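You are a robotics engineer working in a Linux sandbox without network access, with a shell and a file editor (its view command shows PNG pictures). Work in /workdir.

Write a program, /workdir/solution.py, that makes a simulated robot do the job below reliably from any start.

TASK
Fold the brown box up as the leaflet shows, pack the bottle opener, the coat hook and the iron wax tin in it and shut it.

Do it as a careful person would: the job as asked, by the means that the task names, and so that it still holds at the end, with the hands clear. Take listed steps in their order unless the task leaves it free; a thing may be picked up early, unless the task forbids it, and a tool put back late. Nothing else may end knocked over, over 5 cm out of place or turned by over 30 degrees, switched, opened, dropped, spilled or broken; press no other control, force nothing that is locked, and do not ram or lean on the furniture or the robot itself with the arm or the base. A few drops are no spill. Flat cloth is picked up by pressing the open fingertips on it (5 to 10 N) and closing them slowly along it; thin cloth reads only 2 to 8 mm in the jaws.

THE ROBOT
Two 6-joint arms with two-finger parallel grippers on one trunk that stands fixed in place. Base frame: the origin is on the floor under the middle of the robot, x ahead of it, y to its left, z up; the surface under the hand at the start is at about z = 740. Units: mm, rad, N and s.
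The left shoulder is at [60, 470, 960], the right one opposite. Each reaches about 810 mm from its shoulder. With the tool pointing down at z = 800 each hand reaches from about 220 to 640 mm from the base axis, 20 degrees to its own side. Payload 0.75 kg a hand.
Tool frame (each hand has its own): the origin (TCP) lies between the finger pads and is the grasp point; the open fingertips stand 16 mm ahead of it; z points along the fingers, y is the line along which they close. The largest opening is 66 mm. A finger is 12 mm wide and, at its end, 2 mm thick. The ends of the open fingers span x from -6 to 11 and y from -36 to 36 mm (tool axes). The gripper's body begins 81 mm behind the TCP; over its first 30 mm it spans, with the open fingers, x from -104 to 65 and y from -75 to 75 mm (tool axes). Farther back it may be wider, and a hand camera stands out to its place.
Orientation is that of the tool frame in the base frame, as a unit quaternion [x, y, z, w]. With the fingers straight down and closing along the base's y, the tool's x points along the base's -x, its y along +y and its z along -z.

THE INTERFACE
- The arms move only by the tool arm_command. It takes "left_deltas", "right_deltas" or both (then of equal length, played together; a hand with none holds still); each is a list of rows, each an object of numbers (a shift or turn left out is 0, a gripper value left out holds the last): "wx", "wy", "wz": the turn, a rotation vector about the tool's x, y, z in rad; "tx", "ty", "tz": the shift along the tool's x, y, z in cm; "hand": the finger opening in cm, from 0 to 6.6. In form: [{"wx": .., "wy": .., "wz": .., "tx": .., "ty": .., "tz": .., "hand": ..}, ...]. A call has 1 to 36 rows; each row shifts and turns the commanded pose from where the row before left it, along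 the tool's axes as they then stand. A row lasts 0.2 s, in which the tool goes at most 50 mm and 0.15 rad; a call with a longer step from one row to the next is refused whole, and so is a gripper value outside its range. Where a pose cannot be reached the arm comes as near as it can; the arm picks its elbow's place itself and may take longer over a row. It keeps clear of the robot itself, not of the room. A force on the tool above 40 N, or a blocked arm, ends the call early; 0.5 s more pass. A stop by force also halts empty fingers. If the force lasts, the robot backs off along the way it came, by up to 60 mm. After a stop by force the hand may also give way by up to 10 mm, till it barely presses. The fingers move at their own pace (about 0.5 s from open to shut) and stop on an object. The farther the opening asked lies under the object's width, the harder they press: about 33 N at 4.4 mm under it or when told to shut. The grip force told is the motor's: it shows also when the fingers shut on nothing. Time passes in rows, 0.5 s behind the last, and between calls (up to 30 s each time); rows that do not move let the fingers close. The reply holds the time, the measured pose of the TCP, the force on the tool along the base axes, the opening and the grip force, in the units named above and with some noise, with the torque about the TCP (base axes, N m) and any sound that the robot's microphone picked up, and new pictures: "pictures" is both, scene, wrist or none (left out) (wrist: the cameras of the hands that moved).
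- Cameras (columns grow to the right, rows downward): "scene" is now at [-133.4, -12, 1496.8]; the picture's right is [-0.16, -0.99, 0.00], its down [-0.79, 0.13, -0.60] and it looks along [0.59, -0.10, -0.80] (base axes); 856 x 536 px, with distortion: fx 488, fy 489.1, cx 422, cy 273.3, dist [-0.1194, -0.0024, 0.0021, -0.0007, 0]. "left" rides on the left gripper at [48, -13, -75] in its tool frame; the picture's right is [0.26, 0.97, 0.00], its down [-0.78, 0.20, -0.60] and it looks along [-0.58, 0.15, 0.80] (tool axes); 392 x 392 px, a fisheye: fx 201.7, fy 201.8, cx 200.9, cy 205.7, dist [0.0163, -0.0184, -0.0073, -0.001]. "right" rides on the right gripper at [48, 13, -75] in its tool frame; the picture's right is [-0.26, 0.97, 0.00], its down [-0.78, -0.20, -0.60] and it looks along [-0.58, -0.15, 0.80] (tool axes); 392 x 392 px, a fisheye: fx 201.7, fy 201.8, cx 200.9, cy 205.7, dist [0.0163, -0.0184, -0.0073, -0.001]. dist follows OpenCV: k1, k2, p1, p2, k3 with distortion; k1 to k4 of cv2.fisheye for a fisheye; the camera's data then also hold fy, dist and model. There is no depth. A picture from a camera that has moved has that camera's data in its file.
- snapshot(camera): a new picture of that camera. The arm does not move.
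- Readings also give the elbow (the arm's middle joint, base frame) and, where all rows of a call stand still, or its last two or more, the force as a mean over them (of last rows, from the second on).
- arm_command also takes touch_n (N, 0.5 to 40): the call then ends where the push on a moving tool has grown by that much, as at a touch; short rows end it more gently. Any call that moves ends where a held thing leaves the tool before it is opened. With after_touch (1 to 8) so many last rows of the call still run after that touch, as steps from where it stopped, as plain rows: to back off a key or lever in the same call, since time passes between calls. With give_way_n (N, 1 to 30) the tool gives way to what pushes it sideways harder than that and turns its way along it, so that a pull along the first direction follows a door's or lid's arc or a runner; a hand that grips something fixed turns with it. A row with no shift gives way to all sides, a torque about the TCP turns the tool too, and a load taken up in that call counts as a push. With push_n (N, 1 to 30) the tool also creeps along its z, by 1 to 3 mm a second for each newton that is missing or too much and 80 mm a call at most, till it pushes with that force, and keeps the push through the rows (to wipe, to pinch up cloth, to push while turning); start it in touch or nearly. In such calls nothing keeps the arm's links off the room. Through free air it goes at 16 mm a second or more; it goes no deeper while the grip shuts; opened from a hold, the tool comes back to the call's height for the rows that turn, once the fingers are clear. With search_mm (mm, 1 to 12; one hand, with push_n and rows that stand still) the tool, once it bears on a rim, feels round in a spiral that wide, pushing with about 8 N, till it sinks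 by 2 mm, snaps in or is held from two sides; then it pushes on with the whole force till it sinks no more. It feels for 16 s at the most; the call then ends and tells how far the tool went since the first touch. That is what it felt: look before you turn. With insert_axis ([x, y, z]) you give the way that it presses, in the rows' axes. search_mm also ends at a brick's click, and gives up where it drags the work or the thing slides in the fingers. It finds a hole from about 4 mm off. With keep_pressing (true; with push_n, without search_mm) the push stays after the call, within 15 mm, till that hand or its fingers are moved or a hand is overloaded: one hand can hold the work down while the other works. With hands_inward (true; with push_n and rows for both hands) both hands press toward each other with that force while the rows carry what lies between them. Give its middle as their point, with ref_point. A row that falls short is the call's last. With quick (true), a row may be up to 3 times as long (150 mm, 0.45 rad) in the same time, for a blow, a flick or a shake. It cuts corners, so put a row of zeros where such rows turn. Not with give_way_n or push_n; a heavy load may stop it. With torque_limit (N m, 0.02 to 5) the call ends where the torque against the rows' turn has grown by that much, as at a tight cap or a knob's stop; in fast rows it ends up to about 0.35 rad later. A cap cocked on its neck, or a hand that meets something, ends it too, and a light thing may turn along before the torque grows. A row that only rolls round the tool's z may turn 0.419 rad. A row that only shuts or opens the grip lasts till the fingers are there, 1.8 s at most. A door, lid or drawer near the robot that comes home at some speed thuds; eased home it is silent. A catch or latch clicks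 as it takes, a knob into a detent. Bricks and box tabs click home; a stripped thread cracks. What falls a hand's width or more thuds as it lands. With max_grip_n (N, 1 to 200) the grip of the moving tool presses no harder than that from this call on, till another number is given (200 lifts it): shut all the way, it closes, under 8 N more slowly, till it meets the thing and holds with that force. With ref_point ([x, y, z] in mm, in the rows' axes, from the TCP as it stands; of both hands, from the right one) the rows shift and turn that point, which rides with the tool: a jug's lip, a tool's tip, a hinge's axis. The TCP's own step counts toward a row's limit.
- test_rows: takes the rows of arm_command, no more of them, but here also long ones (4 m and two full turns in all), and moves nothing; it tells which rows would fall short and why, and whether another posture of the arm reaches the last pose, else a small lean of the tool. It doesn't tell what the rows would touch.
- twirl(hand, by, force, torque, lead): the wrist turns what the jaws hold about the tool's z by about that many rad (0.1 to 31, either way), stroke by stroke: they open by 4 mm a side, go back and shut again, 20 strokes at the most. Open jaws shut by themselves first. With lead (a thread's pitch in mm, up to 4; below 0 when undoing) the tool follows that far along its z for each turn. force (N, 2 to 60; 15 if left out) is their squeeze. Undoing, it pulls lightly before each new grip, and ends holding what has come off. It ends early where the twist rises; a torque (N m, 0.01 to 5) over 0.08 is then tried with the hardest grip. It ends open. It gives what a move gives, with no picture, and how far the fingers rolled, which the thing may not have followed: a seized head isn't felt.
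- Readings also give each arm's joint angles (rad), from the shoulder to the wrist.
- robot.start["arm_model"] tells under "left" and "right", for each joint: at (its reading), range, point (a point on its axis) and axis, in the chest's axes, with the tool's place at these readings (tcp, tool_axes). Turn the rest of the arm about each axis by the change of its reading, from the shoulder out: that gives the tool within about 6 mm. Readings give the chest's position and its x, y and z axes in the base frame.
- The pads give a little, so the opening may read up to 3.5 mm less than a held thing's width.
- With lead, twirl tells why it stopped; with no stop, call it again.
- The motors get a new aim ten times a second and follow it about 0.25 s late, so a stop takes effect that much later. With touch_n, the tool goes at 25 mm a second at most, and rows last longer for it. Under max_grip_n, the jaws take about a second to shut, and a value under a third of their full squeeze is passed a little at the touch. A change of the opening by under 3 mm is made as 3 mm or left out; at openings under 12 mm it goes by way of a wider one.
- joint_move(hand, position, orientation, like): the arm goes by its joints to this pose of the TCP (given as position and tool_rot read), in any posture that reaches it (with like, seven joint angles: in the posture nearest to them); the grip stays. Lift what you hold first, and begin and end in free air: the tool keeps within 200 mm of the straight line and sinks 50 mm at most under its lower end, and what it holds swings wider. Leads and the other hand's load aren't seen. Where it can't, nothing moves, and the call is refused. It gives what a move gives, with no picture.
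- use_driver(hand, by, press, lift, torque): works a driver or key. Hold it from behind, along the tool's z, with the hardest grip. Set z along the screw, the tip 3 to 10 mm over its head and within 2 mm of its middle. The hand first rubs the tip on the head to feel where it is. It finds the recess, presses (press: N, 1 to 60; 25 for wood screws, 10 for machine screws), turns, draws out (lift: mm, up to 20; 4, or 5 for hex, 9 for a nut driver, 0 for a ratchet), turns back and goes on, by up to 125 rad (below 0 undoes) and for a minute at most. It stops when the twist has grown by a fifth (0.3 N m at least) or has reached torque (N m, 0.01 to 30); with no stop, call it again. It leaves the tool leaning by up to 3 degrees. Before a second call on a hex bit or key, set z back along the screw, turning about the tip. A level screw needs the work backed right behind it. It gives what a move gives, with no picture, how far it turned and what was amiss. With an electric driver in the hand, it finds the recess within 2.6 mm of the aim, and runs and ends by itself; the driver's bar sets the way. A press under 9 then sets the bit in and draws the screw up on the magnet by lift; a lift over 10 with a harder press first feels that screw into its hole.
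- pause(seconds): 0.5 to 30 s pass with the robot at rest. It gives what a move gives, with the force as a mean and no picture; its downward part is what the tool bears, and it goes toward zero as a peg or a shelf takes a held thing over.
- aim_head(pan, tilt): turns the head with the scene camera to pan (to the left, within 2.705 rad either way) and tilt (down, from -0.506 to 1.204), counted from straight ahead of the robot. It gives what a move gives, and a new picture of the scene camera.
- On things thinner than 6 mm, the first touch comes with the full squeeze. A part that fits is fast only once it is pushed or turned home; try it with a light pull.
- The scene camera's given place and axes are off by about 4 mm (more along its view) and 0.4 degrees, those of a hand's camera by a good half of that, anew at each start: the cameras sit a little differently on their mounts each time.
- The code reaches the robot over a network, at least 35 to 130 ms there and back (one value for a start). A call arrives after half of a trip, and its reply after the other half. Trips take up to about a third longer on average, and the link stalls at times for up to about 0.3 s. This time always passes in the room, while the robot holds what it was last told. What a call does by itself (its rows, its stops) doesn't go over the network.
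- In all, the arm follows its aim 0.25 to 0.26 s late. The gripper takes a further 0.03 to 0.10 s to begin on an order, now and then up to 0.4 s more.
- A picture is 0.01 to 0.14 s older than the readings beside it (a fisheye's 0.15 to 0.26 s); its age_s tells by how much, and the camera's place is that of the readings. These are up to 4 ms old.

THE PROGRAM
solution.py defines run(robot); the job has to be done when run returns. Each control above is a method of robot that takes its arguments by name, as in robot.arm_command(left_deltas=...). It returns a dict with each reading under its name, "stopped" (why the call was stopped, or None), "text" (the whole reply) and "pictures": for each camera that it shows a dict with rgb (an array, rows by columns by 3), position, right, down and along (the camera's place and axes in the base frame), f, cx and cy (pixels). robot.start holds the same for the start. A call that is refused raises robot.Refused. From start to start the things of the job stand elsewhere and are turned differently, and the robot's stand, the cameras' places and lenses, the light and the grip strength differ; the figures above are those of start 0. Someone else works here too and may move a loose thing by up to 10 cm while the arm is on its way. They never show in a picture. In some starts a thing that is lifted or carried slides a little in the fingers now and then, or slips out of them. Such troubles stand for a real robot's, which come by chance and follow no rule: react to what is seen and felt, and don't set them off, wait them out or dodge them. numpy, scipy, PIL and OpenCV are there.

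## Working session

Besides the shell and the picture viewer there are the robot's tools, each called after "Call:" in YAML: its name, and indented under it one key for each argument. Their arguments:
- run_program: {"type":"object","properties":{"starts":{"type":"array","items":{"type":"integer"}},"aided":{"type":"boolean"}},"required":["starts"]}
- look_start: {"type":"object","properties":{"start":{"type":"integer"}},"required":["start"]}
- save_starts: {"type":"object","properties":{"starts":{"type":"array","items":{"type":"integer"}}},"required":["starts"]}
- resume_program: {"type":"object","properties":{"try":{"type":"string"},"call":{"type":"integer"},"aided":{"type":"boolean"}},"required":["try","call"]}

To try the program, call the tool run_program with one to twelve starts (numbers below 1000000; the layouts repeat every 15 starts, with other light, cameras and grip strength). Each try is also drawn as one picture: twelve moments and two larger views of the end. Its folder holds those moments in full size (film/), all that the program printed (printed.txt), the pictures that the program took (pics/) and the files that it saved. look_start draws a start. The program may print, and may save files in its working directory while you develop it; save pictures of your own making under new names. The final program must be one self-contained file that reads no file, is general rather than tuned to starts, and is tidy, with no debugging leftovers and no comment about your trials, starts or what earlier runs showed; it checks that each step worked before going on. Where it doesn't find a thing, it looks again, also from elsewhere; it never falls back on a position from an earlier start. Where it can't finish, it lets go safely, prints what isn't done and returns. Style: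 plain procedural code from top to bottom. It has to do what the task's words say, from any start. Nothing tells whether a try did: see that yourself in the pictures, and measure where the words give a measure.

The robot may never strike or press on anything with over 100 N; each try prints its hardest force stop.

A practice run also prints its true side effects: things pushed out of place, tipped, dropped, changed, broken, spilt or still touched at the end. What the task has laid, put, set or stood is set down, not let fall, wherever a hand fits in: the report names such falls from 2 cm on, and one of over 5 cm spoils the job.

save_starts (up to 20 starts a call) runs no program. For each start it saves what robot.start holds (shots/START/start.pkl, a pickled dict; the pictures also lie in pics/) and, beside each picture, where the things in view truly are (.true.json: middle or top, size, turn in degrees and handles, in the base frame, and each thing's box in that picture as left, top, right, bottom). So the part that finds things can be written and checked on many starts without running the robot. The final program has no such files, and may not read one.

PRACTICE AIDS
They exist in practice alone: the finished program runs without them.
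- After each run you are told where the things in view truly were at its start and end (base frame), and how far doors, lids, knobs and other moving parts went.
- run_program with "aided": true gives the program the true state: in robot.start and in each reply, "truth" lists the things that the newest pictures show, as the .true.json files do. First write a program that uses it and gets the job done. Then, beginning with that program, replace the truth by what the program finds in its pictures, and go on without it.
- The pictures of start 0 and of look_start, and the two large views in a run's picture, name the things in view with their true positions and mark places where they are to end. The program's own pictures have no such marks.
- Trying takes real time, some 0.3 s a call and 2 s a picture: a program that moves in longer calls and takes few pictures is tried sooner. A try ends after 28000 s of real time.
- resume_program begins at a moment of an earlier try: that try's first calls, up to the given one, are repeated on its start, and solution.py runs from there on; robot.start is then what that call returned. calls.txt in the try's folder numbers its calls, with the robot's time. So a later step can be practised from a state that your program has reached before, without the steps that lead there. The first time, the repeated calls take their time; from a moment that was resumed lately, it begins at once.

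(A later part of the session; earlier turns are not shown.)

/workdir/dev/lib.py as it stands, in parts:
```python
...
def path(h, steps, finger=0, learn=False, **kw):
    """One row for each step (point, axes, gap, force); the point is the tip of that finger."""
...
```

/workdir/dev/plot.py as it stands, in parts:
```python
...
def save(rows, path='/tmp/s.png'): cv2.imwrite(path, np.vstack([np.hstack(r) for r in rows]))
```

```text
truly, at the end (base frame, mm): brown box middle [344.0, 41.0, 741.0], turned 0.0 degrees; brown box inside top [344.0, 42.0, 743.0], turned 0.0 degrees; coat hook middle [369.0, 44.0, 752.0], turned -90.0 degrees; iron wax tin middle [344.0, 22.0, 752.0], turned 97.0 degrees; brown box back wall middle [344.0, 118.0, 766.0], turned to 87.6 degrees (shut 90.0, open 0.0); brown box left back ear middle [280.0, 114.0, 766.0], turned to 89.8 degrees (shut 90.0, open 0.0); brown box right back ear middle [408.0, 114.0, 766.0], turned to 89.5 degrees (shut 90.0, open 0.0); brown box lid middle [344.0, 48.0, 788.0], turned to 94.6 degrees (shut 90.0, open 0.0); brown box wall top middle [343.0, -33.0, 791.0], turned to 80.4 degrees (shut 90.0, open 0.0); brown box left lid wing middle [257.0, 46.0, 769.0], turned to 89.5 degrees (shut 90.0, open 0.0); brown box front wall middle [343.0, -36.0, 766.0], turned to 89.5 degrees (shut 90.0, open 0.0); brown box left side middle [252.0, 41.0, 766.0], turned to 89.6 degrees (shut 90.0, open 0.0); brown box right lid wing middle [430.0, 45.0, 769.0], turned to 93.4 degrees (shut 90.0, open 0.0); brown box inner wall middle [343.0, -29.0, 768.0], turned to 98.7 degrees (shut 90.0, open 0.0); brown box lid flap middle [343.0, -24.0, 765.0], turned to 85.1 degrees (shut 90.0, open 0.0); brown box right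 side middle [435.0, 40.0, 766.0], turned to 89.6 degrees (shut 90.0, open 0.0)
truly, parts that move: brown box left side turns from 90 (shut) to 0 (open) degrees: 0 at the start, 0 to 143 on the way, 89.6 at the end; brown box left back ear turns from 90 (shut) to 0 (open) degrees: 0 at the start, -14.6 to 159.3 on the way, 89.8 at the end; brown box inner wall turns from 90 (shut) to 0 (open) degrees: -0 at the start, -1.3 to 109 on the way, 98.7 at the end; brown box left front ear turns from 90 (shut) to 0 (open) degrees: -0 at the start, -14.4 to 147.2 on the way, 89.6 at the end; brown box back wall turns from 90 (shut) to 0 (open) degrees: -0 at the start, -1.2 to 90.7 on the way, 87.6 at the end; brown box wall top turns from 90 (shut) to 0 (open) degrees: -0 at the start, -0.2 to 98.2 on the way, 80.4 at the end; brown box front wall turns from 90 (shut) to 0 (open) degrees: -0 at the start, -1.8 to 90.7 on the way, 89.5 at the end; brown box right front ear turns from 90 (shut) to 0 (open) degrees: -0 at the start, -18.9 to 148.4 on the way, 89.6 at the end
The box is folded, packed and shut.

start 51: the program ran to its end; ended at 1337 s after 736 calls; force stops 0; side effects: none; picture: runs/094_start51/film.png
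truly, at the start (base frame, mm): brown box middle [399.0, 69.0, 741.0], turned 5.0 degrees; bottle opener middle [433.0, -167.0, 748.0], turned 175.0 degrees; brown box inside top [398.0, 71.0, 743.0], turned 5.0 degrees; coat hook middle [636.0, -250.0, 749.0], turned 56.0 degrees; iron wax tin middle [413.0, -251.0, 749.0], turned -52.0 degrees; brown box left side middle [283.0, 59.0, 741.0], turned to 0.0 degrees (shut 90.0, open 0.0); brown box left back ear middle [274.0, 159.0, 741.0], turned to 0.0 degrees (shut 90.0, open 0.0); brown box left front ear middle [292.0, -43.0, 741.0], turned to -0.0 degrees (shut 90.0, open 0.0); brown box back wall middle [390.0, 170.0, 741.0], turned to -0.0 degrees (shut 90.0, open 0.0); brown box front wall middle [407.0, -32.0, 741.0], turned to -0.0 degrees (shut 90.0, open 0.0); brown box inner wall middle [412.0, -87.0, 741.0], turned to -0.0 degrees (shut 90.0, open 0.0); brown box left lid wing middle [276.0, 260.0, 741.0], turned to 0.0 degrees (shut 90.0, open 0.0); brown box wall top middle [410.0, -60.0, 741.0], turned to -0.0 degrees (shut 90.0, open 0.0); brown box lid middle [382.0, 265.0, 741.0], turned to 0.0 degrees (shut 90.0, open 0.0); brown box right side middle [514.0, 79.0, 741.0], turned to 0.0 degrees (shut 90.0, open 0.0); brown box right back ear middle [506.0, 179.0, 741.0], turned to 0.0 degrees (shut 90.0, open 0.0)
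truly, at the end (base frame, mm): brown box middle [347.0, 40.0, 741.0], turned 0.0 degrees; bottle opener middle [301.0, 41.0, 751.0], turned 91.0 degrees; brown box inside top [347.0, 42.0, 743.0], turned 0.0 degrees; coat hook middle [375.0, 42.0, 752.0], turned -89.0 degrees; brown box back wall middle [348.0, 118.0, 766.0], turned to 87.7 degrees (shut 90.0, open 0.0); brown box left back ear middle [284.0, 113.0, 766.0], turned to 91.0 degrees (shut 90.0, open 0.0); brown box right back ear middle [412.0, 112.0, 766.0], turned to 91.1 degrees (shut 90.0, open 0.0); brown box lid middle [347.0, 47.0, 788.0], turned to 94.0 degrees (shut 90.0, open 0.0); brown box wall top middle [347.0, -33.0, 791.0], turned to 81.8 degrees (shut 90.0, open 0.0); brown box left lid wing middle [260.0, 45.0, 770.0], turned to 89.7 degrees (shut 90.0, open 0.0); brown box front wall middle [347.0, -37.0, 766.0], turned to 89.5 degrees (shut 90.0, open 0.0); brown box right lid wing middle [434.0, 44.0, 770.0], turned to 92.3 degrees (shut 90.0, open 0.0); brown box left side middle [256.0, 41.0, 766.0], turned to 89.7 degrees (shut 90.0, open 0.0); brown box inner wall middle [347.0, -30.0, 767.0], turned to 97.3 degrees (shut 90.0, open 0.0); brown box left front ear middle [285.0, -33.0, 766.0], turned to 89.6 degrees (shut 90.0, open 0.0); brown box right side middle [439.0, 40.0, 766.0], turned to 89.6 degrees (shut 90.0, open 0.0)
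truly, parts that move: brown box left side turns from 90 (shut) to 0 (open) degrees: 0 at the start, 0 to 145.2 on the way, 89.7 at the end; brown box left back ear turns from 90 (shut) to 0 (open) degrees: 0 at the start, -25 to 159 on the way, 91 at the end; brown box left front ear turns from 90 (shut) to 0 (open) degrees: -0 at the start, -25 to 147.2 on the way, 89.6 at the end; brown box back wall turns from 90 (shut) to 0 (open) degrees: -0 at the start, -1 to 90.7 on the way, 87.7 at the end; brown box front wall turns from 90 (shut) to 0 (open) degrees: -0 at the start, -1.7 to 90.5 on the way, 89.5 at the end; brown box inner wall turns from 90 (shut) to 0 (open) degrees: -0 at the start, -1.2 to 110.1 on the way, 97.3 at the end; brown box left lid wing turns from 90 (shut) to 0 (open) degrees: 0 at the start, 0 to 154.6 on the way, 89.7 at the end; brown box wall top turns from 90 (shut) to 0 (open) degrees: -0 at the start, -0.2 to 98.3 on the way, 81.8 at the end
The box is folded, packed and shut.

start 52: the program ran to its end; ended at 1448 s after 769 calls; force stops 0; side effects: none; picture: runs/094_start52/film.png
truly, at the start (base frame, mm): brown box middle [323.0, 109.0, 741.0], turned 2.0 degrees; bottle opener middle [255.0, -104.0, 748.0], turned 165.0 degrees; brown box inside top [323.0, 111.0, 743.0], turned 2.0 degrees; coat hook middle [462.0, -233.0, 749.0], turned 172.0 degrees; iron wax tin middle [338.0, -226.0, 749.0], turned -113.0 degrees; brown box inner wall middle [328.0, -47.0, 741.0], turned to -0.0 degrees (shut 90.0, open 0.0); brown box front wall middle [326.0, 8.0, 741.0], turned to -0.0 degrees (shut 90.0, open 0.0); brown box left side middle [207.0, 106.0, 741.0], turned to 0.0 degrees (shut 90.0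, open 0.0); brown box wall top middle [327.0, -20.0, 741.0], turned to -0.0 degrees (shut 90.0, open 0.0); brown box left front ear middle [211.0, 3.0, 741.0], turned to -0.0 degrees (shut 90.0, open 0.0); brown box back wall middle [320.0, 211.0, 741.0], turned to -0.0 degrees (shut 90.0, open 0.0); brown box right side middle [439.0, 113.0, 741.0], turned to 0.0 degrees (shut 90.0, open 0.0); brown box right front ear middle [442.0, 11.0, 741.0], turned to -0.0 degrees (shut 90.0, open 0.0); brown box left back ear middle [204.0, 206.0, 741.0], turned to 0.0 degrees (shut 90.0, open 0.0); brown box right back ear middle [436.0, 214.0, 741.0], turned to 0.0 degrees (shut 90.0, open 0.0); brown box lid middle [317.0, 306.0, 741.0], turned to 0.0 degrees (shut 90.0, open 0.0)
truly, at the end (base frame, mm): brown box middle [348.0, 41.0, 741.0], turned 0.0 degrees; bottle opener middle [299.0, 44.0, 751.0], turned 90.0 degrees; brown box inside top [348.0, 42.0, 743.0], turned 0.0 degrees; coat hook middle [373.0, 45.0, 752.0], turned -90.0 degrees; iron wax tin middle [348.0, 22.0, 752.0], turned -23.0 degrees; brown box back wall middle [349.0, 118.0, 766.0], turned to 87.7 degrees (shut 90.0, open 0.0); brown box left back ear middle [284.0, 114.0, 766.0], turned to 91.0 degrees (shut 90.0, open 0.0); scrap tray middle [377.0, -680.0, 752.0], turned -90.0 degrees; brown box right back ear middle [413.0, 113.0, 766.0], turned to 91.3 degrees (shut 90.0, open 0.0); brown box lid middle [348.0, 47.0, 788.0], turned to 94.4 degrees (shut 90.0, open 0.0); brown box wall top middle [348.0, -33.0, 791.0], turned to 81.6 degrees (shut 90.0, open 0.0); brown box front wall middle [348.0, -36.0, 766.0], turned to 89.5 degrees (shut 90.0, open 0.0); brown box left lid wing middle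 [261.0, 45.0, 769.0], turned to 90.0 degrees (shut 90.0, open 0.0); brown box inner wall middle [348.0, -29.0, 767.0], turned to 97.5 degrees (shut 90.0, open 0.0); brown box left front ear middle [286.0, -33.0, 766.0], turned to 89.6 degrees (shut 90.0, open 0.0); brown box right lid wing middle [433.0, 45.0, 769.0], turned to 95.4 degrees (shut 90.0, open 0.0)
truly, parts that move: brown box inner wall turns from 90 (shut) to 0 (open) degrees: -0 at the start, -1 to 106.1 on the way, 97.5 at the end; brown box front wall turns from 90 (shut) to 0 (open) degrees: -0 at the start, -1.8 to 90.5 on the way, 89.5 at the end; brown box left side turns from 90 (shut) to 0 (open) degrees: 0 at the start, 0 to 146.7 on the way, 89.8 at the end; brown box wall top turns from 90 (shut) to 0 (open) degrees: -0 at the start, -0.2 to 98.1 on the way, 81.6 at the end; brown box left front ear turns from 90 (shut) to 0 (open) degrees: -0 at the start, -27.9 to 148.3 on the way, 89.6 at the end; brown box back wall turns from 90 (shut) to 0 (open) degrees: -0 at the start, -0.8 to 90.7 on the way, 87.7 at the end; brown box right side turns from 90 (shut) to 0 (open) degrees: 0 at the start, 0 to 146.6 on the way, 89.8 at the end; brown box right front ear turns from 90 (shut) to 0 (open) degrees: -0 at the start, -27.9 to 147.5 on the way, 89.6 at the end
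The box is folded, packed and shut.

start 53: the program ran to its end; ended at 1252 s after 698 calls; force stops 0; side effects: none; picture: runs/094_start53/film.png
truly, at the start (base frame, mm): brown box middle [441.0, 164.0, 741.0], turned 0.0 degrees; bottle opener middle [375.0, -138.0, 748.0], turned 12.0 degrees; brown box inside top [441.0, 166.0, 743.0], turned 0.0 degrees; coat hook middle [643.0, -240.0, 749.0], turned 4.0 degrees; iron wax tin middle [375.0, -242.0, 749.0], turned -61.0 degrees; brown box left side middle [325.0, 164.0, 741.0], turned to 0.0 degrees (shut 90.0, open 0.0); brown box left back ear middle [325.0, 264.0, 741.0], turned to 0.0 degrees (shut 90.0, open 0.0); brown box back wall middle [441.0, 266.0, 741.0], turned to -0.0 degrees (shut 90.0, open 0.0); brown box left front ear middle [326.0, 61.0, 741.0], turned to -0.0 degrees (shut 90.0, open 0.0); brown box front wall middle [442.0, 63.0, 741.0], turned to -0.0 degrees (shut 90.0, open 0.0); brown box wall top middle [442.0, 35.0, 741.0], turned to -0.0 degrees (shut 90.0, open 0.0); brown box right side middle [557.0, 165.0, 741.0], turned to 0.0 degrees (shut 90.0, open 0.0); brown box left lid wing middle [334.0, 364.0, 741.0], turned to 0.0 degrees (shut 90.0, open 0.0); brown box inner wall middle [442.0, 8.0, 741.0], turned to -0.0 degrees (shut 90.0, open 0.0); brown box lid middle [440.0, 362.0, 741.0], turned to 0.0 degrees (shut 90.0, open 0.0); brown box right back ear middle [557.0, 266.0, 741.0], turned to 0.0 degrees (shut 90.0, open 0.0)
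truly, at the end (base frame, mm): brown box middle [340.0, 35.0, 741.0], turned -1.0 degrees; bottle opener middle [293.0, 39.0, 751.0], turned 89.0 degrees; brown box inside top [340.0, 37.0, 743.0], turned -1.0 degrees; iron wax tin middle [342.0, 16.0, 752.0], turned 29.0 degrees; brown box back wall middle [342.0, 112.0, 766.0], turned to 87.7 degrees (shut 90.0, open 0.0); scrap tray middle [477.0, -630.0, 752.0], turned -90.0 degrees; brown box left back ear middle [277.0, 109.0, 766.0], turned to 90.9 degrees (shut 90.0, open 0.0); brown box right back ear middle [406.0, 106.0, 766.0], turned to 90.9 degrees (shut 90.0, open 0.0); brown box lid middle [340.0, 42.0, 788.0], turned to 94.6 degrees (shut 90.0, open 0.0); brown box wall top middle [339.0, -39.0, 791.0], turned to 80.7 degrees (shut 90.0, open 0.0); brown box left lid wing middle [253.0, 41.0, 769.0], turned to 89.5 degrees (shut 90.0, open 0.0); brown box front wall middle [339.0, -42.0, 766.0], turned to 89.5 degrees (shut 90.0, open 0.0); brown box left side middle [249.0, 36.0, 766.0], turned to 89.7 degrees (shut 90.0, open 0.0); brown box right lid wing middle [427.0, 38.0, 769.0], turned to 91.7 degrees (shut 90.0, open 0.0); leaflet middle [730.0, 311.0, 873.0], turned -91.0 degrees; brown box inner wall middle [339.0, -35.0, 767.0], turned to 98.4 degrees (shut 90.0, open 0.0)
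truly, parts that move: brown box left side turns from 90 (shut) to 0 (open) degrees: 0 at the start, 0 to 146.2 on the way, 89.7 at the end; brown box left back ear turns from 90 (shut) to 0 (open) degrees: 0 at the start, -23.4 to 158.2 on the way, 90.9 at the end; brown box back wall turns from 90 (shut) to 0 (open) degrees: -0 at the start, -1 to 90.6 on the way, 87.7 at the end; brown box left front ear turns from 90 (shut) to 0 (open) degrees: -0 at the start, -23.1 to 147 on the way, 89.6 at the end; brown box front wall turns from 90 (shut) to 0 (open) degrees: -0 at the start, -0.8 to 90.6 on the way, 89.5 at the end; brown box wall top turns from 90 (shut) to 0 (open) degrees: -0 at the start, -0.2 to 98.4 on the way, 80.7 at the end; brown box right side turns from 90 (shut) to 0 (open) degrees: 0 at the start, 0 to 145.7 on the way, 89.7 at the end; brown box left lid wing turns from 90 (shut) to 0 (open) degrees: 0 at the start, 0 to 156.1 on the way, 89.5 at the end
The box is folded, packed and shut.

start 54: the program ran to its end; ended at 1426 s after 789 calls; force stops 1, the hardest at 40 N; side effects: none; picture: runs/094_start54/film.png
truly, at the start (base frame, mm): brown box middle [410.0, 57.0, 741.0], turned 7.0 degrees; bottle opener middle [505.0, -203.0, 748.0], turned -104.0 degrees; brown box inside top [410.0, 58.0, 743.0], turned 7.0 degrees; coat hook middle [374.0, -240.0, 749.0], turned 39.0 degrees; iron wax tin middle [659.0, -203.0, 749.0], turned 107.0 degrees; brown box left side middle [295.0, 43.0, 741.0], turned to 0.0 degrees (shut 90.0, open 0.0); brown box left back ear middle [283.0, 143.0, 741.0], turned to 0.0 degrees (shut 90.0, open 0.0); brown box back wall middle [398.0, 157.0, 741.0], turned to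 -0.0 degrees (shut 90.0, open 0.0); brown box left front ear middle [308.0, -59.0, 741.0], turned to -0.0 degrees (shut 90.0, open 0.0); brown box front wall middle [423.0, -44.0, 741.0], turned to -0.0 degrees (shut 90.0, open 0.0); brown box inner wall middle [429.0, -99.0, 741.0], turned to -0.0 degrees (shut 90.0, open 0.0); brown box wall top middle [426.0, -72.0, 741.0], turned to -0.0 degrees (shut 90.0, open 0.0); brown box left lid wing middle [281.0, 243.0, 741.0], turned to 0.0 degrees (shut 90.0, open 0.0); brown box lid middle [387.0, 253.0, 741.0], turned to 0.0 degrees (shut 90.0, open 0.0); brown box right side middle [526.0, 71.0, 741.0], turned to 0.0 degrees (shut 90.0, open 0.0); brown box right back ear middle [513.0, 171.0, 741.0], turned to 0.0 degrees (shut 90.0, open 0.0)
truly, at the end (base frame, mm): brown box middle [342.0, 41.0, 741.0], turned 0.0 degrees; bottle opener middle [292.0, 48.0, 751.0], turned 90.0 degrees; brown box inside top [342.0, 42.0, 743.0], turned 0.0 degrees; coat hook middle [368.0, 44.0, 752.0], turned -90.0 degrees; brown box back wall middle [342.0, 118.0, 766.0], turned to 87.7 degrees (shut 90.0, open 0.0); brown box left back ear middle [278.0, 114.0, 766.0], turned to 91.2 degrees (shut 90.0, open 0.0); brown box right back ear middle [406.0, 113.0, 766.0], turned to 91.4 degrees (shut 90.0, open 0.0); brown box lid middle [342.0, 48.0, 788.0], turned to 94.2 degrees (shut 90.0, open 0.0); brown box wall top middle [342.0, -33.0, 791.0], turned to 81.8 degrees (shut 90.0, open 0.0); brown box left lid wing middle [255.0, 46.0, 769.0], turned to 90.4 degrees (shut 90.0, open 0.0); brown box front wall middle [342.0, -36.0, 766.0], turned to 89.5 degrees (shut 90.0, open 0.0); brown box left side middle [250.0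, 41.0, 766.0], turned to 89.7 degrees (shut 90.0, open 0.0); brown box right lid wing middle [427.0, 45.0, 769.0], turned to 95.8 degrees (shut 90.0, open 0.0); brown box inner wall middle [342.0, -29.0, 767.0], turned to 97.3 degrees (shut 90.0, open 0.0); scrap tray middle [477.0, -730.0, 752.0], turned -90.0 degrees; brown box right side middle [433.0, 40.0, 766.0], turned to 89.7 degrees (shut 90.0, open 0.0)
truly, parts that move: brown box left side turns from 90 (shut) to 0 (open) degrees: 0 at the start, 0 to 146.9 on the way, 89.7 at the end; brown box left back ear turns from 90 (shut) to 0 (open) degrees: 0 at the start, -26.5 to 158.2 on the way, 91.2 at the end; brown box back wall turns from 90 (shut) to 0 (open) degrees: -0 at the start, -0.7 to 90.6 on the way, 87.7 at the end; brown box left front ear turns from 90 (shut) to 0 (open) degrees: -0 at the start, -26.1 to 147.5 on the way, 89.6 at the end; brown box front wall turns from 90 (shut) to 0 (open) degrees: -0 at the start, -3.7 to 90.5 on the way, 89.5 at the end; brown box inner wall turns from 90 (shut) to 0 (open) degrees: -0 at the start, -1.2 to 106.9 on the way, 97.3 at the end; brown box wall top turns from 90 (shut) to 0 (open) degrees: -0 at the start, -0.2 to 98.1 on the way, 81.8 at the end; brown box left lid wing turns from 90 (shut) to 0 (open) degrees: 0 at the start, 0 to 154.5 on the way, 90.4 at the end
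Trouble in folding the sides: the left arm was stopped on its way
The box is folded, packed and shut.

start 55: the program ran to its end; ended at 1275 s after 715 calls; force stops 0; side effects: none; picture: runs/094_start55/film.png
truly, at the start (base frame, mm): brown box middle [406.0, 96.0, 741.0], turned 34.0 degrees; bottle opener middle [322.0, -143.0, 748.0], turned 157.0 degrees; brown box inside top [405.0, 97.0, 743.0], turned 34.0 degrees; coat hook middle [400.0, -255.0, 749.0], turned -89.0 degrees; iron wax tin middle [522.0, -321.0, 749.0], turned 31.0 degrees; brown box left side middle [310.0, 31.0, 741.0], turned to 0.0 degrees (shut 90.0, open 0.0); brown box left front ear middle [367.0, -54.0, 741.0], turned to -0.0 degrees (shut 90.0, open 0.0); brown box left back ear middle [254.0, 115.0, 741.0], turned to 0.0 degrees (shut 90.0, open 0.0); brown box front wall middle [462.0, 11.0, 741.0], turned to -0.0 degrees (shut 90.0, open 0.0); brown box back wall middle [350.0, 180.0, 741.0], turned to -0.0 degrees (shut 90.0, open 0.0); brown box wall top middle [478.0, -12.0, 741.0], turned to -0.0 degrees (shut 90.0, open 0.0); brown box inner wall middle [493.0, -35.0, 741.0], turned to -0.0 degrees (shut 90.0, open 0.0); brown box right side middle [503.0, 160.0, 741.0], turned to 0.0 degrees (shut 90.0, open 0.0); brown box left lid wing middle [207.0, 204.0, 741.0], turned to 0.0 degrees (shut 90.0, open 0.0); brown box right front ear middle [560.0, 75.0, 741.0], turned to -0.0 degrees (shut 90.0, open 0.0); brown box lid middle [297.0, 260.0, 741.0], turned to -0.0 degrees (shut 90.0, open 0.0)
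truly, at the end (base frame, mm): brown box middle [338.0, 35.0, 741.0], turned 0.0 degrees; bottle opener middle [290.0, 37.0, 751.0], turned 91.0 degrees; brown box inside top [338.0, 37.0, 743.0], turned 0.0 degrees; brown box back wall middle [339.0, 112.0, 766.0], turned to 89.4 degrees (shut 90.0, open 0.0); brown box left back ear middle [274.0, 109.0, 766.0], turned to 89.5 degrees (shut 90.0, open 0.0); brown box right back ear middle [403.0, 107.0, 766.0], turned to 92.1 degrees (shut 90.0, open 0.0); scrap tray middle [427.0, -680.0, 752.0], turned -90.0 degrees; brown box lid middle [338.0, 41.0, 787.0], turned to 93.3 degrees (shut 90.0, open 0.0); brown box wall top middle [338.0, -38.0, 791.0], turned to 81.3 degrees (shut 90.0, open 0.0); brown box left lid wing middle [251.0, 39.0, 768.0], turned to 90.5 degrees (shut 90.0, open 0.0); brown box front wall middle [338.0, -42.0, 766.0], turned to 89.5 degrees (shut 90.0, open 0.0); brown box left side middle [247.0, 36.0, 766.0], turned to 89.5 degrees (shut 90.0, open 0.0); brown box right lid wing middle [425.0, 38.0, 768.0], turned to 91.7 degrees (shut 90.0, open 0.0); brown box inner wall middle [338.0, -35.0, 767.0], turned to 97.9 degrees (shut 90.0, open 0.0); brown box right side middle [430.0, 35.0, 766.0], turned to 89.7 degrees (shut 90.0, open 0.0)
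truly, parts that move: brown box left side turns from 90 (shut) to 0 (open) degrees: 0 at the start, 0 to 147.8 on the way, 89.5 at the end; brown box left front ear turns from 90 (shut) to 0 (open) degrees: -0 at the start, -32.3 to 147.8 on the way, 89.6 at the end; brown box left back ear turns from 90 (shut) to 0 (open) degrees: 0 at the start, -32.2 to 157.9 on the way, 89.5 at the end; brown box front wall turns from 90 (shut) to 0 (open) degrees: -0 at the start, -4.2 to 90.6 on the way, 89.5 at the end; brown box back wall turns from 90 (shut) to 0 (open) degrees: -0 at the start, -0.4 to 90.6 on the way, 89.4 at the end; brown box wall top turns from 90 (shut) to 0 (open) degrees: -0 at the start, -0.2 to 98.3 on the way, 81.3 at the end; brown box inner wall turns from 90 (shut) to 0 (open) degrees: -0 at the start, -0.9 to 109.1 on the way, 97.9 at the end; brown box right side turns from 90 (shut) to 0 (open) degrees: 0 at the start, 0 to 144.8 on the way, 89.7 at the end
The box is folded, packed and shut.

start 56: the program ran to its end; ended at 1356 s after 749 calls; force stops 0; side effects: none; picture: runs/094_start56/film.png
truly, at the start (base frame, mm): brown box middle [424.0, 92.0, 741.0], turned -15.0 degrees; bottle opener middle [414.0, -218.0, 748.0], turned 165.0 degrees; brown box inside top [424.0, 94.0, 743.0], turned -15.0 degrees; coat hook middle [531.0, -125.0, 749.0], turned 5.0 degrees; iron wax tin middle [593.0, -214.0, 749.0], turned 67.0 degrees; brown box inner wall middle [382.0, -59.0, 741.0], turned to 0.0 degrees (shut 90.0, open 0.0); brown box left front ear middle [284.0, 24.0, 741.0], turned to -0.0 degrees (shut 90.0, open 0.0); brown box left side middle [312.0, 123.0, 741.0], turned to 0.0 degrees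 (shut 90.0, open 0.0); brown box wall top middle [389.0, -33.0, 741.0], turned to -0.0 degrees (shut 90.0, open 0.0); brown box front wall middle [397.0, -6.0, 741.0], turned to -0.0 degrees (shut 90.0, open 0.0); brown box right front ear middle [508.0, -38.0, 741.0], turned to -0.0 degrees (shut 90.0, open 0.0); brown box left back ear middle [339.0, 220.0, 741.0], turned to 0.0 degrees (shut 90.0, open 0.0); brown box back wall middle [451.0, 190.0, 741.0], turned to -0.0 degrees (shut 90.0, open 0.0); brown box left lid wing middle [375.0, 313.0, 741.0], turned to 0.0 degrees (shut 90.0, open 0.0); brown box right side middle [536.0, 61.0, 741.0], turned to 0.0 degrees (shut 90.0, open 0.0); brown box lid middle [476.0, 282.0, 741.0], turned to 0.0 degrees (shut 90.0, open 0.0)
truly, at the end (base frame, mm): brown box middle [340.0, 37.0, 741.0], turned 0.0 degrees; brown box inside top [340.0, 39.0, 743.0], turned 0.0 degrees; scrap tray middle [427.0, -630.0, 752.0], turned -90.0 degrees; brown box back wall middle [340.0, 115.0, 766.0], turned to 87.5 degrees (shut 90.0, open 0.0); brown box left back ear middle [276.0, 110.0, 766.0], turned to 89.5 degrees (shut 90.0, open 0.0); brown box right back ear middle [404.0, 111.0, 766.0], turned to 89.4 degrees (shut 90.0, open 0.0); brown box lid middle [340.0, 44.0, 788.0], turned to 94.1 degrees (shut 90.0, open 0.0); brown box wall top middle [340.0, -36.0, 790.0], turned to 91.7 degrees (shut 90.0, open 0.0); brown box left lid wing middle [253.0, 41.0, 770.0], turned to 89.8 degrees (shut 90.0, open 0.0); brown box front wall middle [340.0, -40.0, 766.0], turned to 89.4 degrees (shut 90.0, open 0.0); brown box right lid wing middle [425.0, 42.0, 770.0], turned to 96.0 degrees (shut 90.0, open 0.0); brown box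 left side middle [248.0, 37.0, 766.0], turned to 89.6 degrees (shut 90.0, open 0.0); brown box inner wall middle [340.0, -33.0, 766.0], turned to 87.4 degrees (shut 90.0, open 0.0); brown box right side middle [432.0, 37.0, 766.0], turned to 89.6 degrees (shut 90.0, open 0.0)
truly, parts that move: brown box inner wall turns from 90 (shut) to 0 (open) degrees: 0 at the start, -1.1 to 110.8 on the way, 87.4 at the end; brown box left front ear turns from 90 (shut) to 0 (open) degrees: -0 at the start, -24.1 to 147.5 on the way, 89.6 at the end; brown box left side turns from 90 (shut) to 0 (open) degrees: 0 at the start, 0 to 146.6 on the way, 89.6 at the end; brown box wall top turns from 90 (shut) to 0 (open) degrees: -0 at the start, -0.3 to 98.4 on the way, 91.7 at the end; brown box front wall turns from 90 (shut) to 0 (open) degrees: -0 at the start, -1.9 to 90.6 on the way, 89.4 at the end; brown box right front ear turns from 90 (shut) to 0 (open) degrees: -0 at the start, -27.9 to 148.1 on the way, 89.6 at the end; brown box left back ear turns from 90 (shut) to 0 (open) degrees: 0 at the start, -24.5 to 158.7 on the way, 89.5 at the end; brown box back wall turns from 90 (shut) to 0 (open) degrees: -0 at the start, -1 to 90.6 on the way, 87.5 at the end
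The box is folded, packed and shut.
```

```bash
cd /workdir; ls runs/094_start56 runs/094_start56/film; ls runs/094_start56/pics | tail -20; cat dev/mont.py | head -30
```

```text
runs/094_start56:
calls.txt
film
film.png
pics
printed.txt
solution.py

runs/094_start56/film:
00_0s.png
01_74s.png
02_265s.png
03_440s.png
04_688s.png
05_837s.png
06_989s.png
07_1037s.png
08_1159s.png
09_1215s.png
10_1355s.png
11_1356s.png
702_scene.json
702_scene.png
705_right.json
705_right.png
721_right.json
721_right.png
724_scene.json
724_scene.png
725_scene.json
725_scene.png
728_right.json
728_right.png
744_right.json
744_right.png
747_scene.json
747_scene.png
749_scene.json
749_scene.png
788_scene.json
788_scene.png
import sys,glob,os
from PIL import Image, ImageDraw
# usage: mont.py out cols scale files...   (hand pictures are turned upright)
out,cols,sc=sys.argv[1],int(sys.argv[2]),float(sys.argv[3])
ims=[]
for f in sys.argv[4:]:
    crop=None
    if ':' in f:
        f,c=f.split(':'); crop=tuple(map(int,c.split(',')))
    im=Image.open(f).convert('RGB')
    if crop: im=im.crop(crop)
    if f.endswith(('left.png','right.png')): im=im.rotate(180)
    im=im.resize((int(im.width*sc),int(im.height*sc)),Image.LANCZOS)
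    ImageDraw.Draw(im).text((3,3),os.path.basename(f)[:-4],fill=(255,255,0))
    ims.append(im)
w=max(i.width for i in ims);h=max(i.height for i in ims)
W=Image.new('RGB',(w*cols,h*((len(ims)+cols-1)//cols)))
for j,im in enumerate(ims): W.paste(im,((j%cols)*w,(j//cols)*h))
W.save(out)
```

View /workdir/runs/094_start56/film.png

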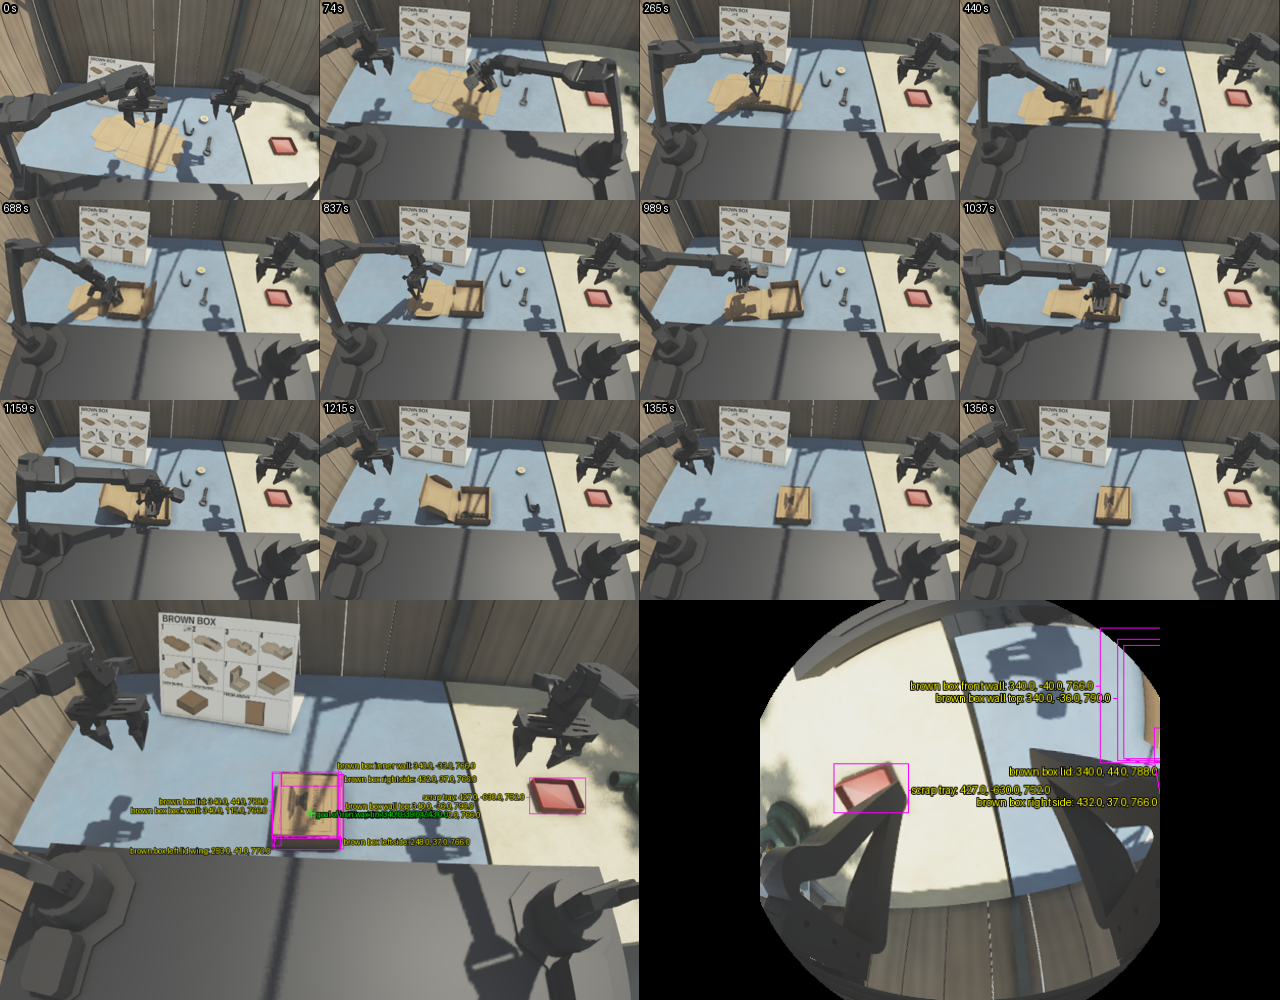

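```bash
cd /workdir; cat > dev/ends.py <<'E'
"""usage: ends.py out runs...  For each try: the last look into the box and the last scene picture."""
import sys, glob, os
from PIL import Image, ImageDraw
out, runs = sys.argv[1], sys.argv[2:]
W = Image.new('RGB', (1500, 250 * ((len(runs) + 1) // 2)))
for j, r in enumerate(runs):
    key = lambda p: int(os.path.basename(p).split('_')[0])
    hand = Image.open(max(glob.glob(r + '/pics/*_right.png'), key=key)).convert('RGB').rotate(180).crop((46, 92, 346, 392)).resize((250, 250), Image.LANCZOS)
    scene = Image.open(max(glob.glob(r + '/pics/*_scene.png'), key=key)).convert('RGB').crop((300, 120, 700, 350)).resize((435, 250), Image.LANCZOS)
    x, y = 750 * (j % 2), 250 * (j // 2)
    W.paste(hand, (x, y)); W.paste(scene, (x + 255, y))
    ImageDraw.Draw(W).text((x + 260, y + 3), os.path.basename(r), fill=(255, 255, 0))
W.save(out)
E
python3 dev/ends.py pics/ends_094.png runs/094_start*
```

```text
(no output)
```

View /workdir/pics/ends_094.png

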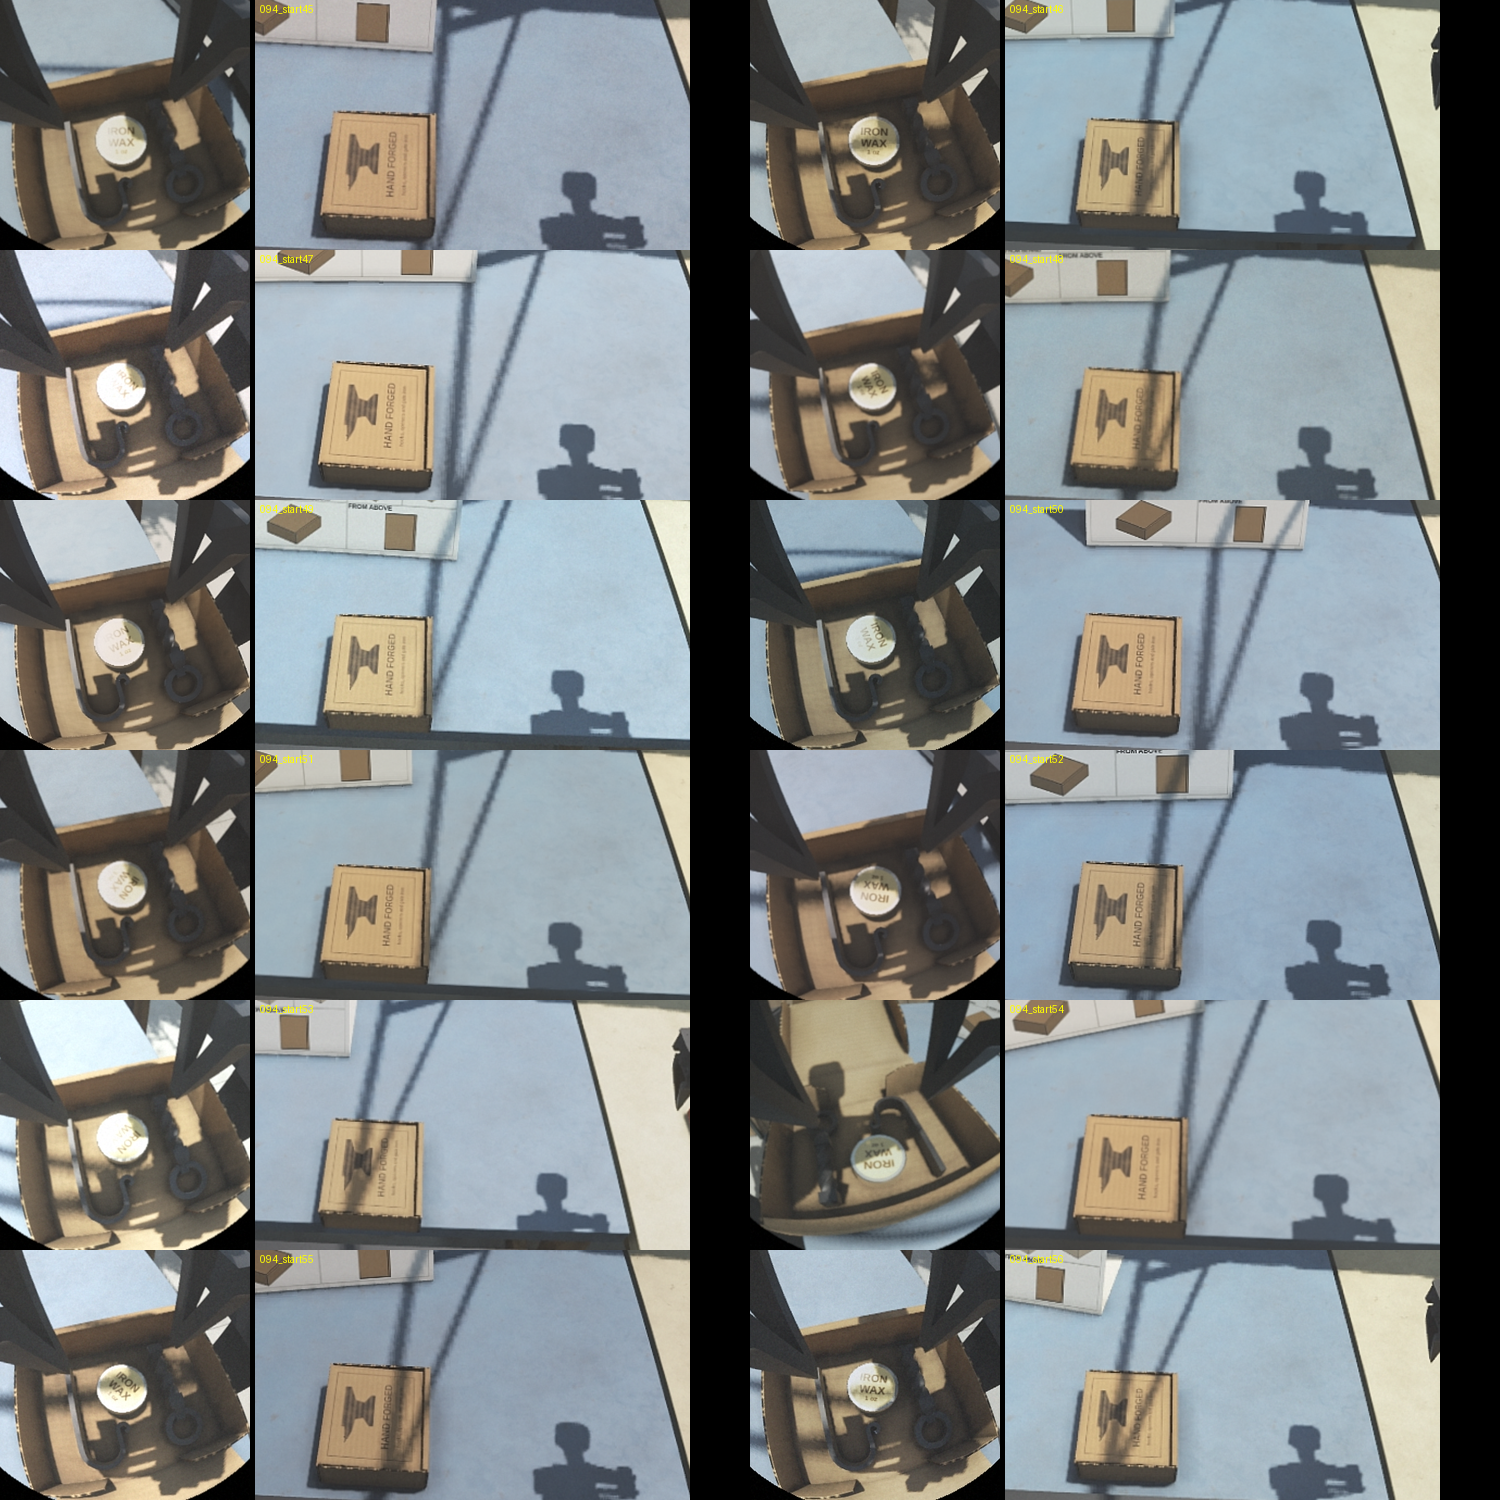

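```bash
cd /workdir; cp solution.py dev/final_094.py; ls runs/094_start56/pics | head -40 | grep png
```

```text
000_left.png
000_right.png
000_scene.png
003_scene.png
004_scene.png
006_scene.png
008_scene.png
011_left.png
015_left.png
018_left.png
022_left.png
026_left.png
029_left.png
033_left.png
036_scene.png
051_scene.png
053_scene.png
056_right.png
060_right.png
064_right.png
```

```bash
cd /workdir; python3 - <<'E'
from PIL import Image
import glob,os
key = lambda p: int(os.path.basename(p).split('_')[0])
ims=[]
for r,box in (('094_start56',(200,10,410,190)),('094_start53',(190,0,410,190))):
    p=max(glob.glob(f'runs/{r}/pics/*_scene.png'),key=key)
    im=Image.open(p).convert('RGB').crop(box); ims.append(im.resize((im.width*4,im.height*4),Image.LANCZOS))
W=Image.new('RGB',(sum(i.width for i in ims),max(i.height for i in ims)))
x=0
for i in ims: W.paste(i,(x,0)); x+=i.width
W.save('pics/leaf.png')
E
```

```text
(no output)
```

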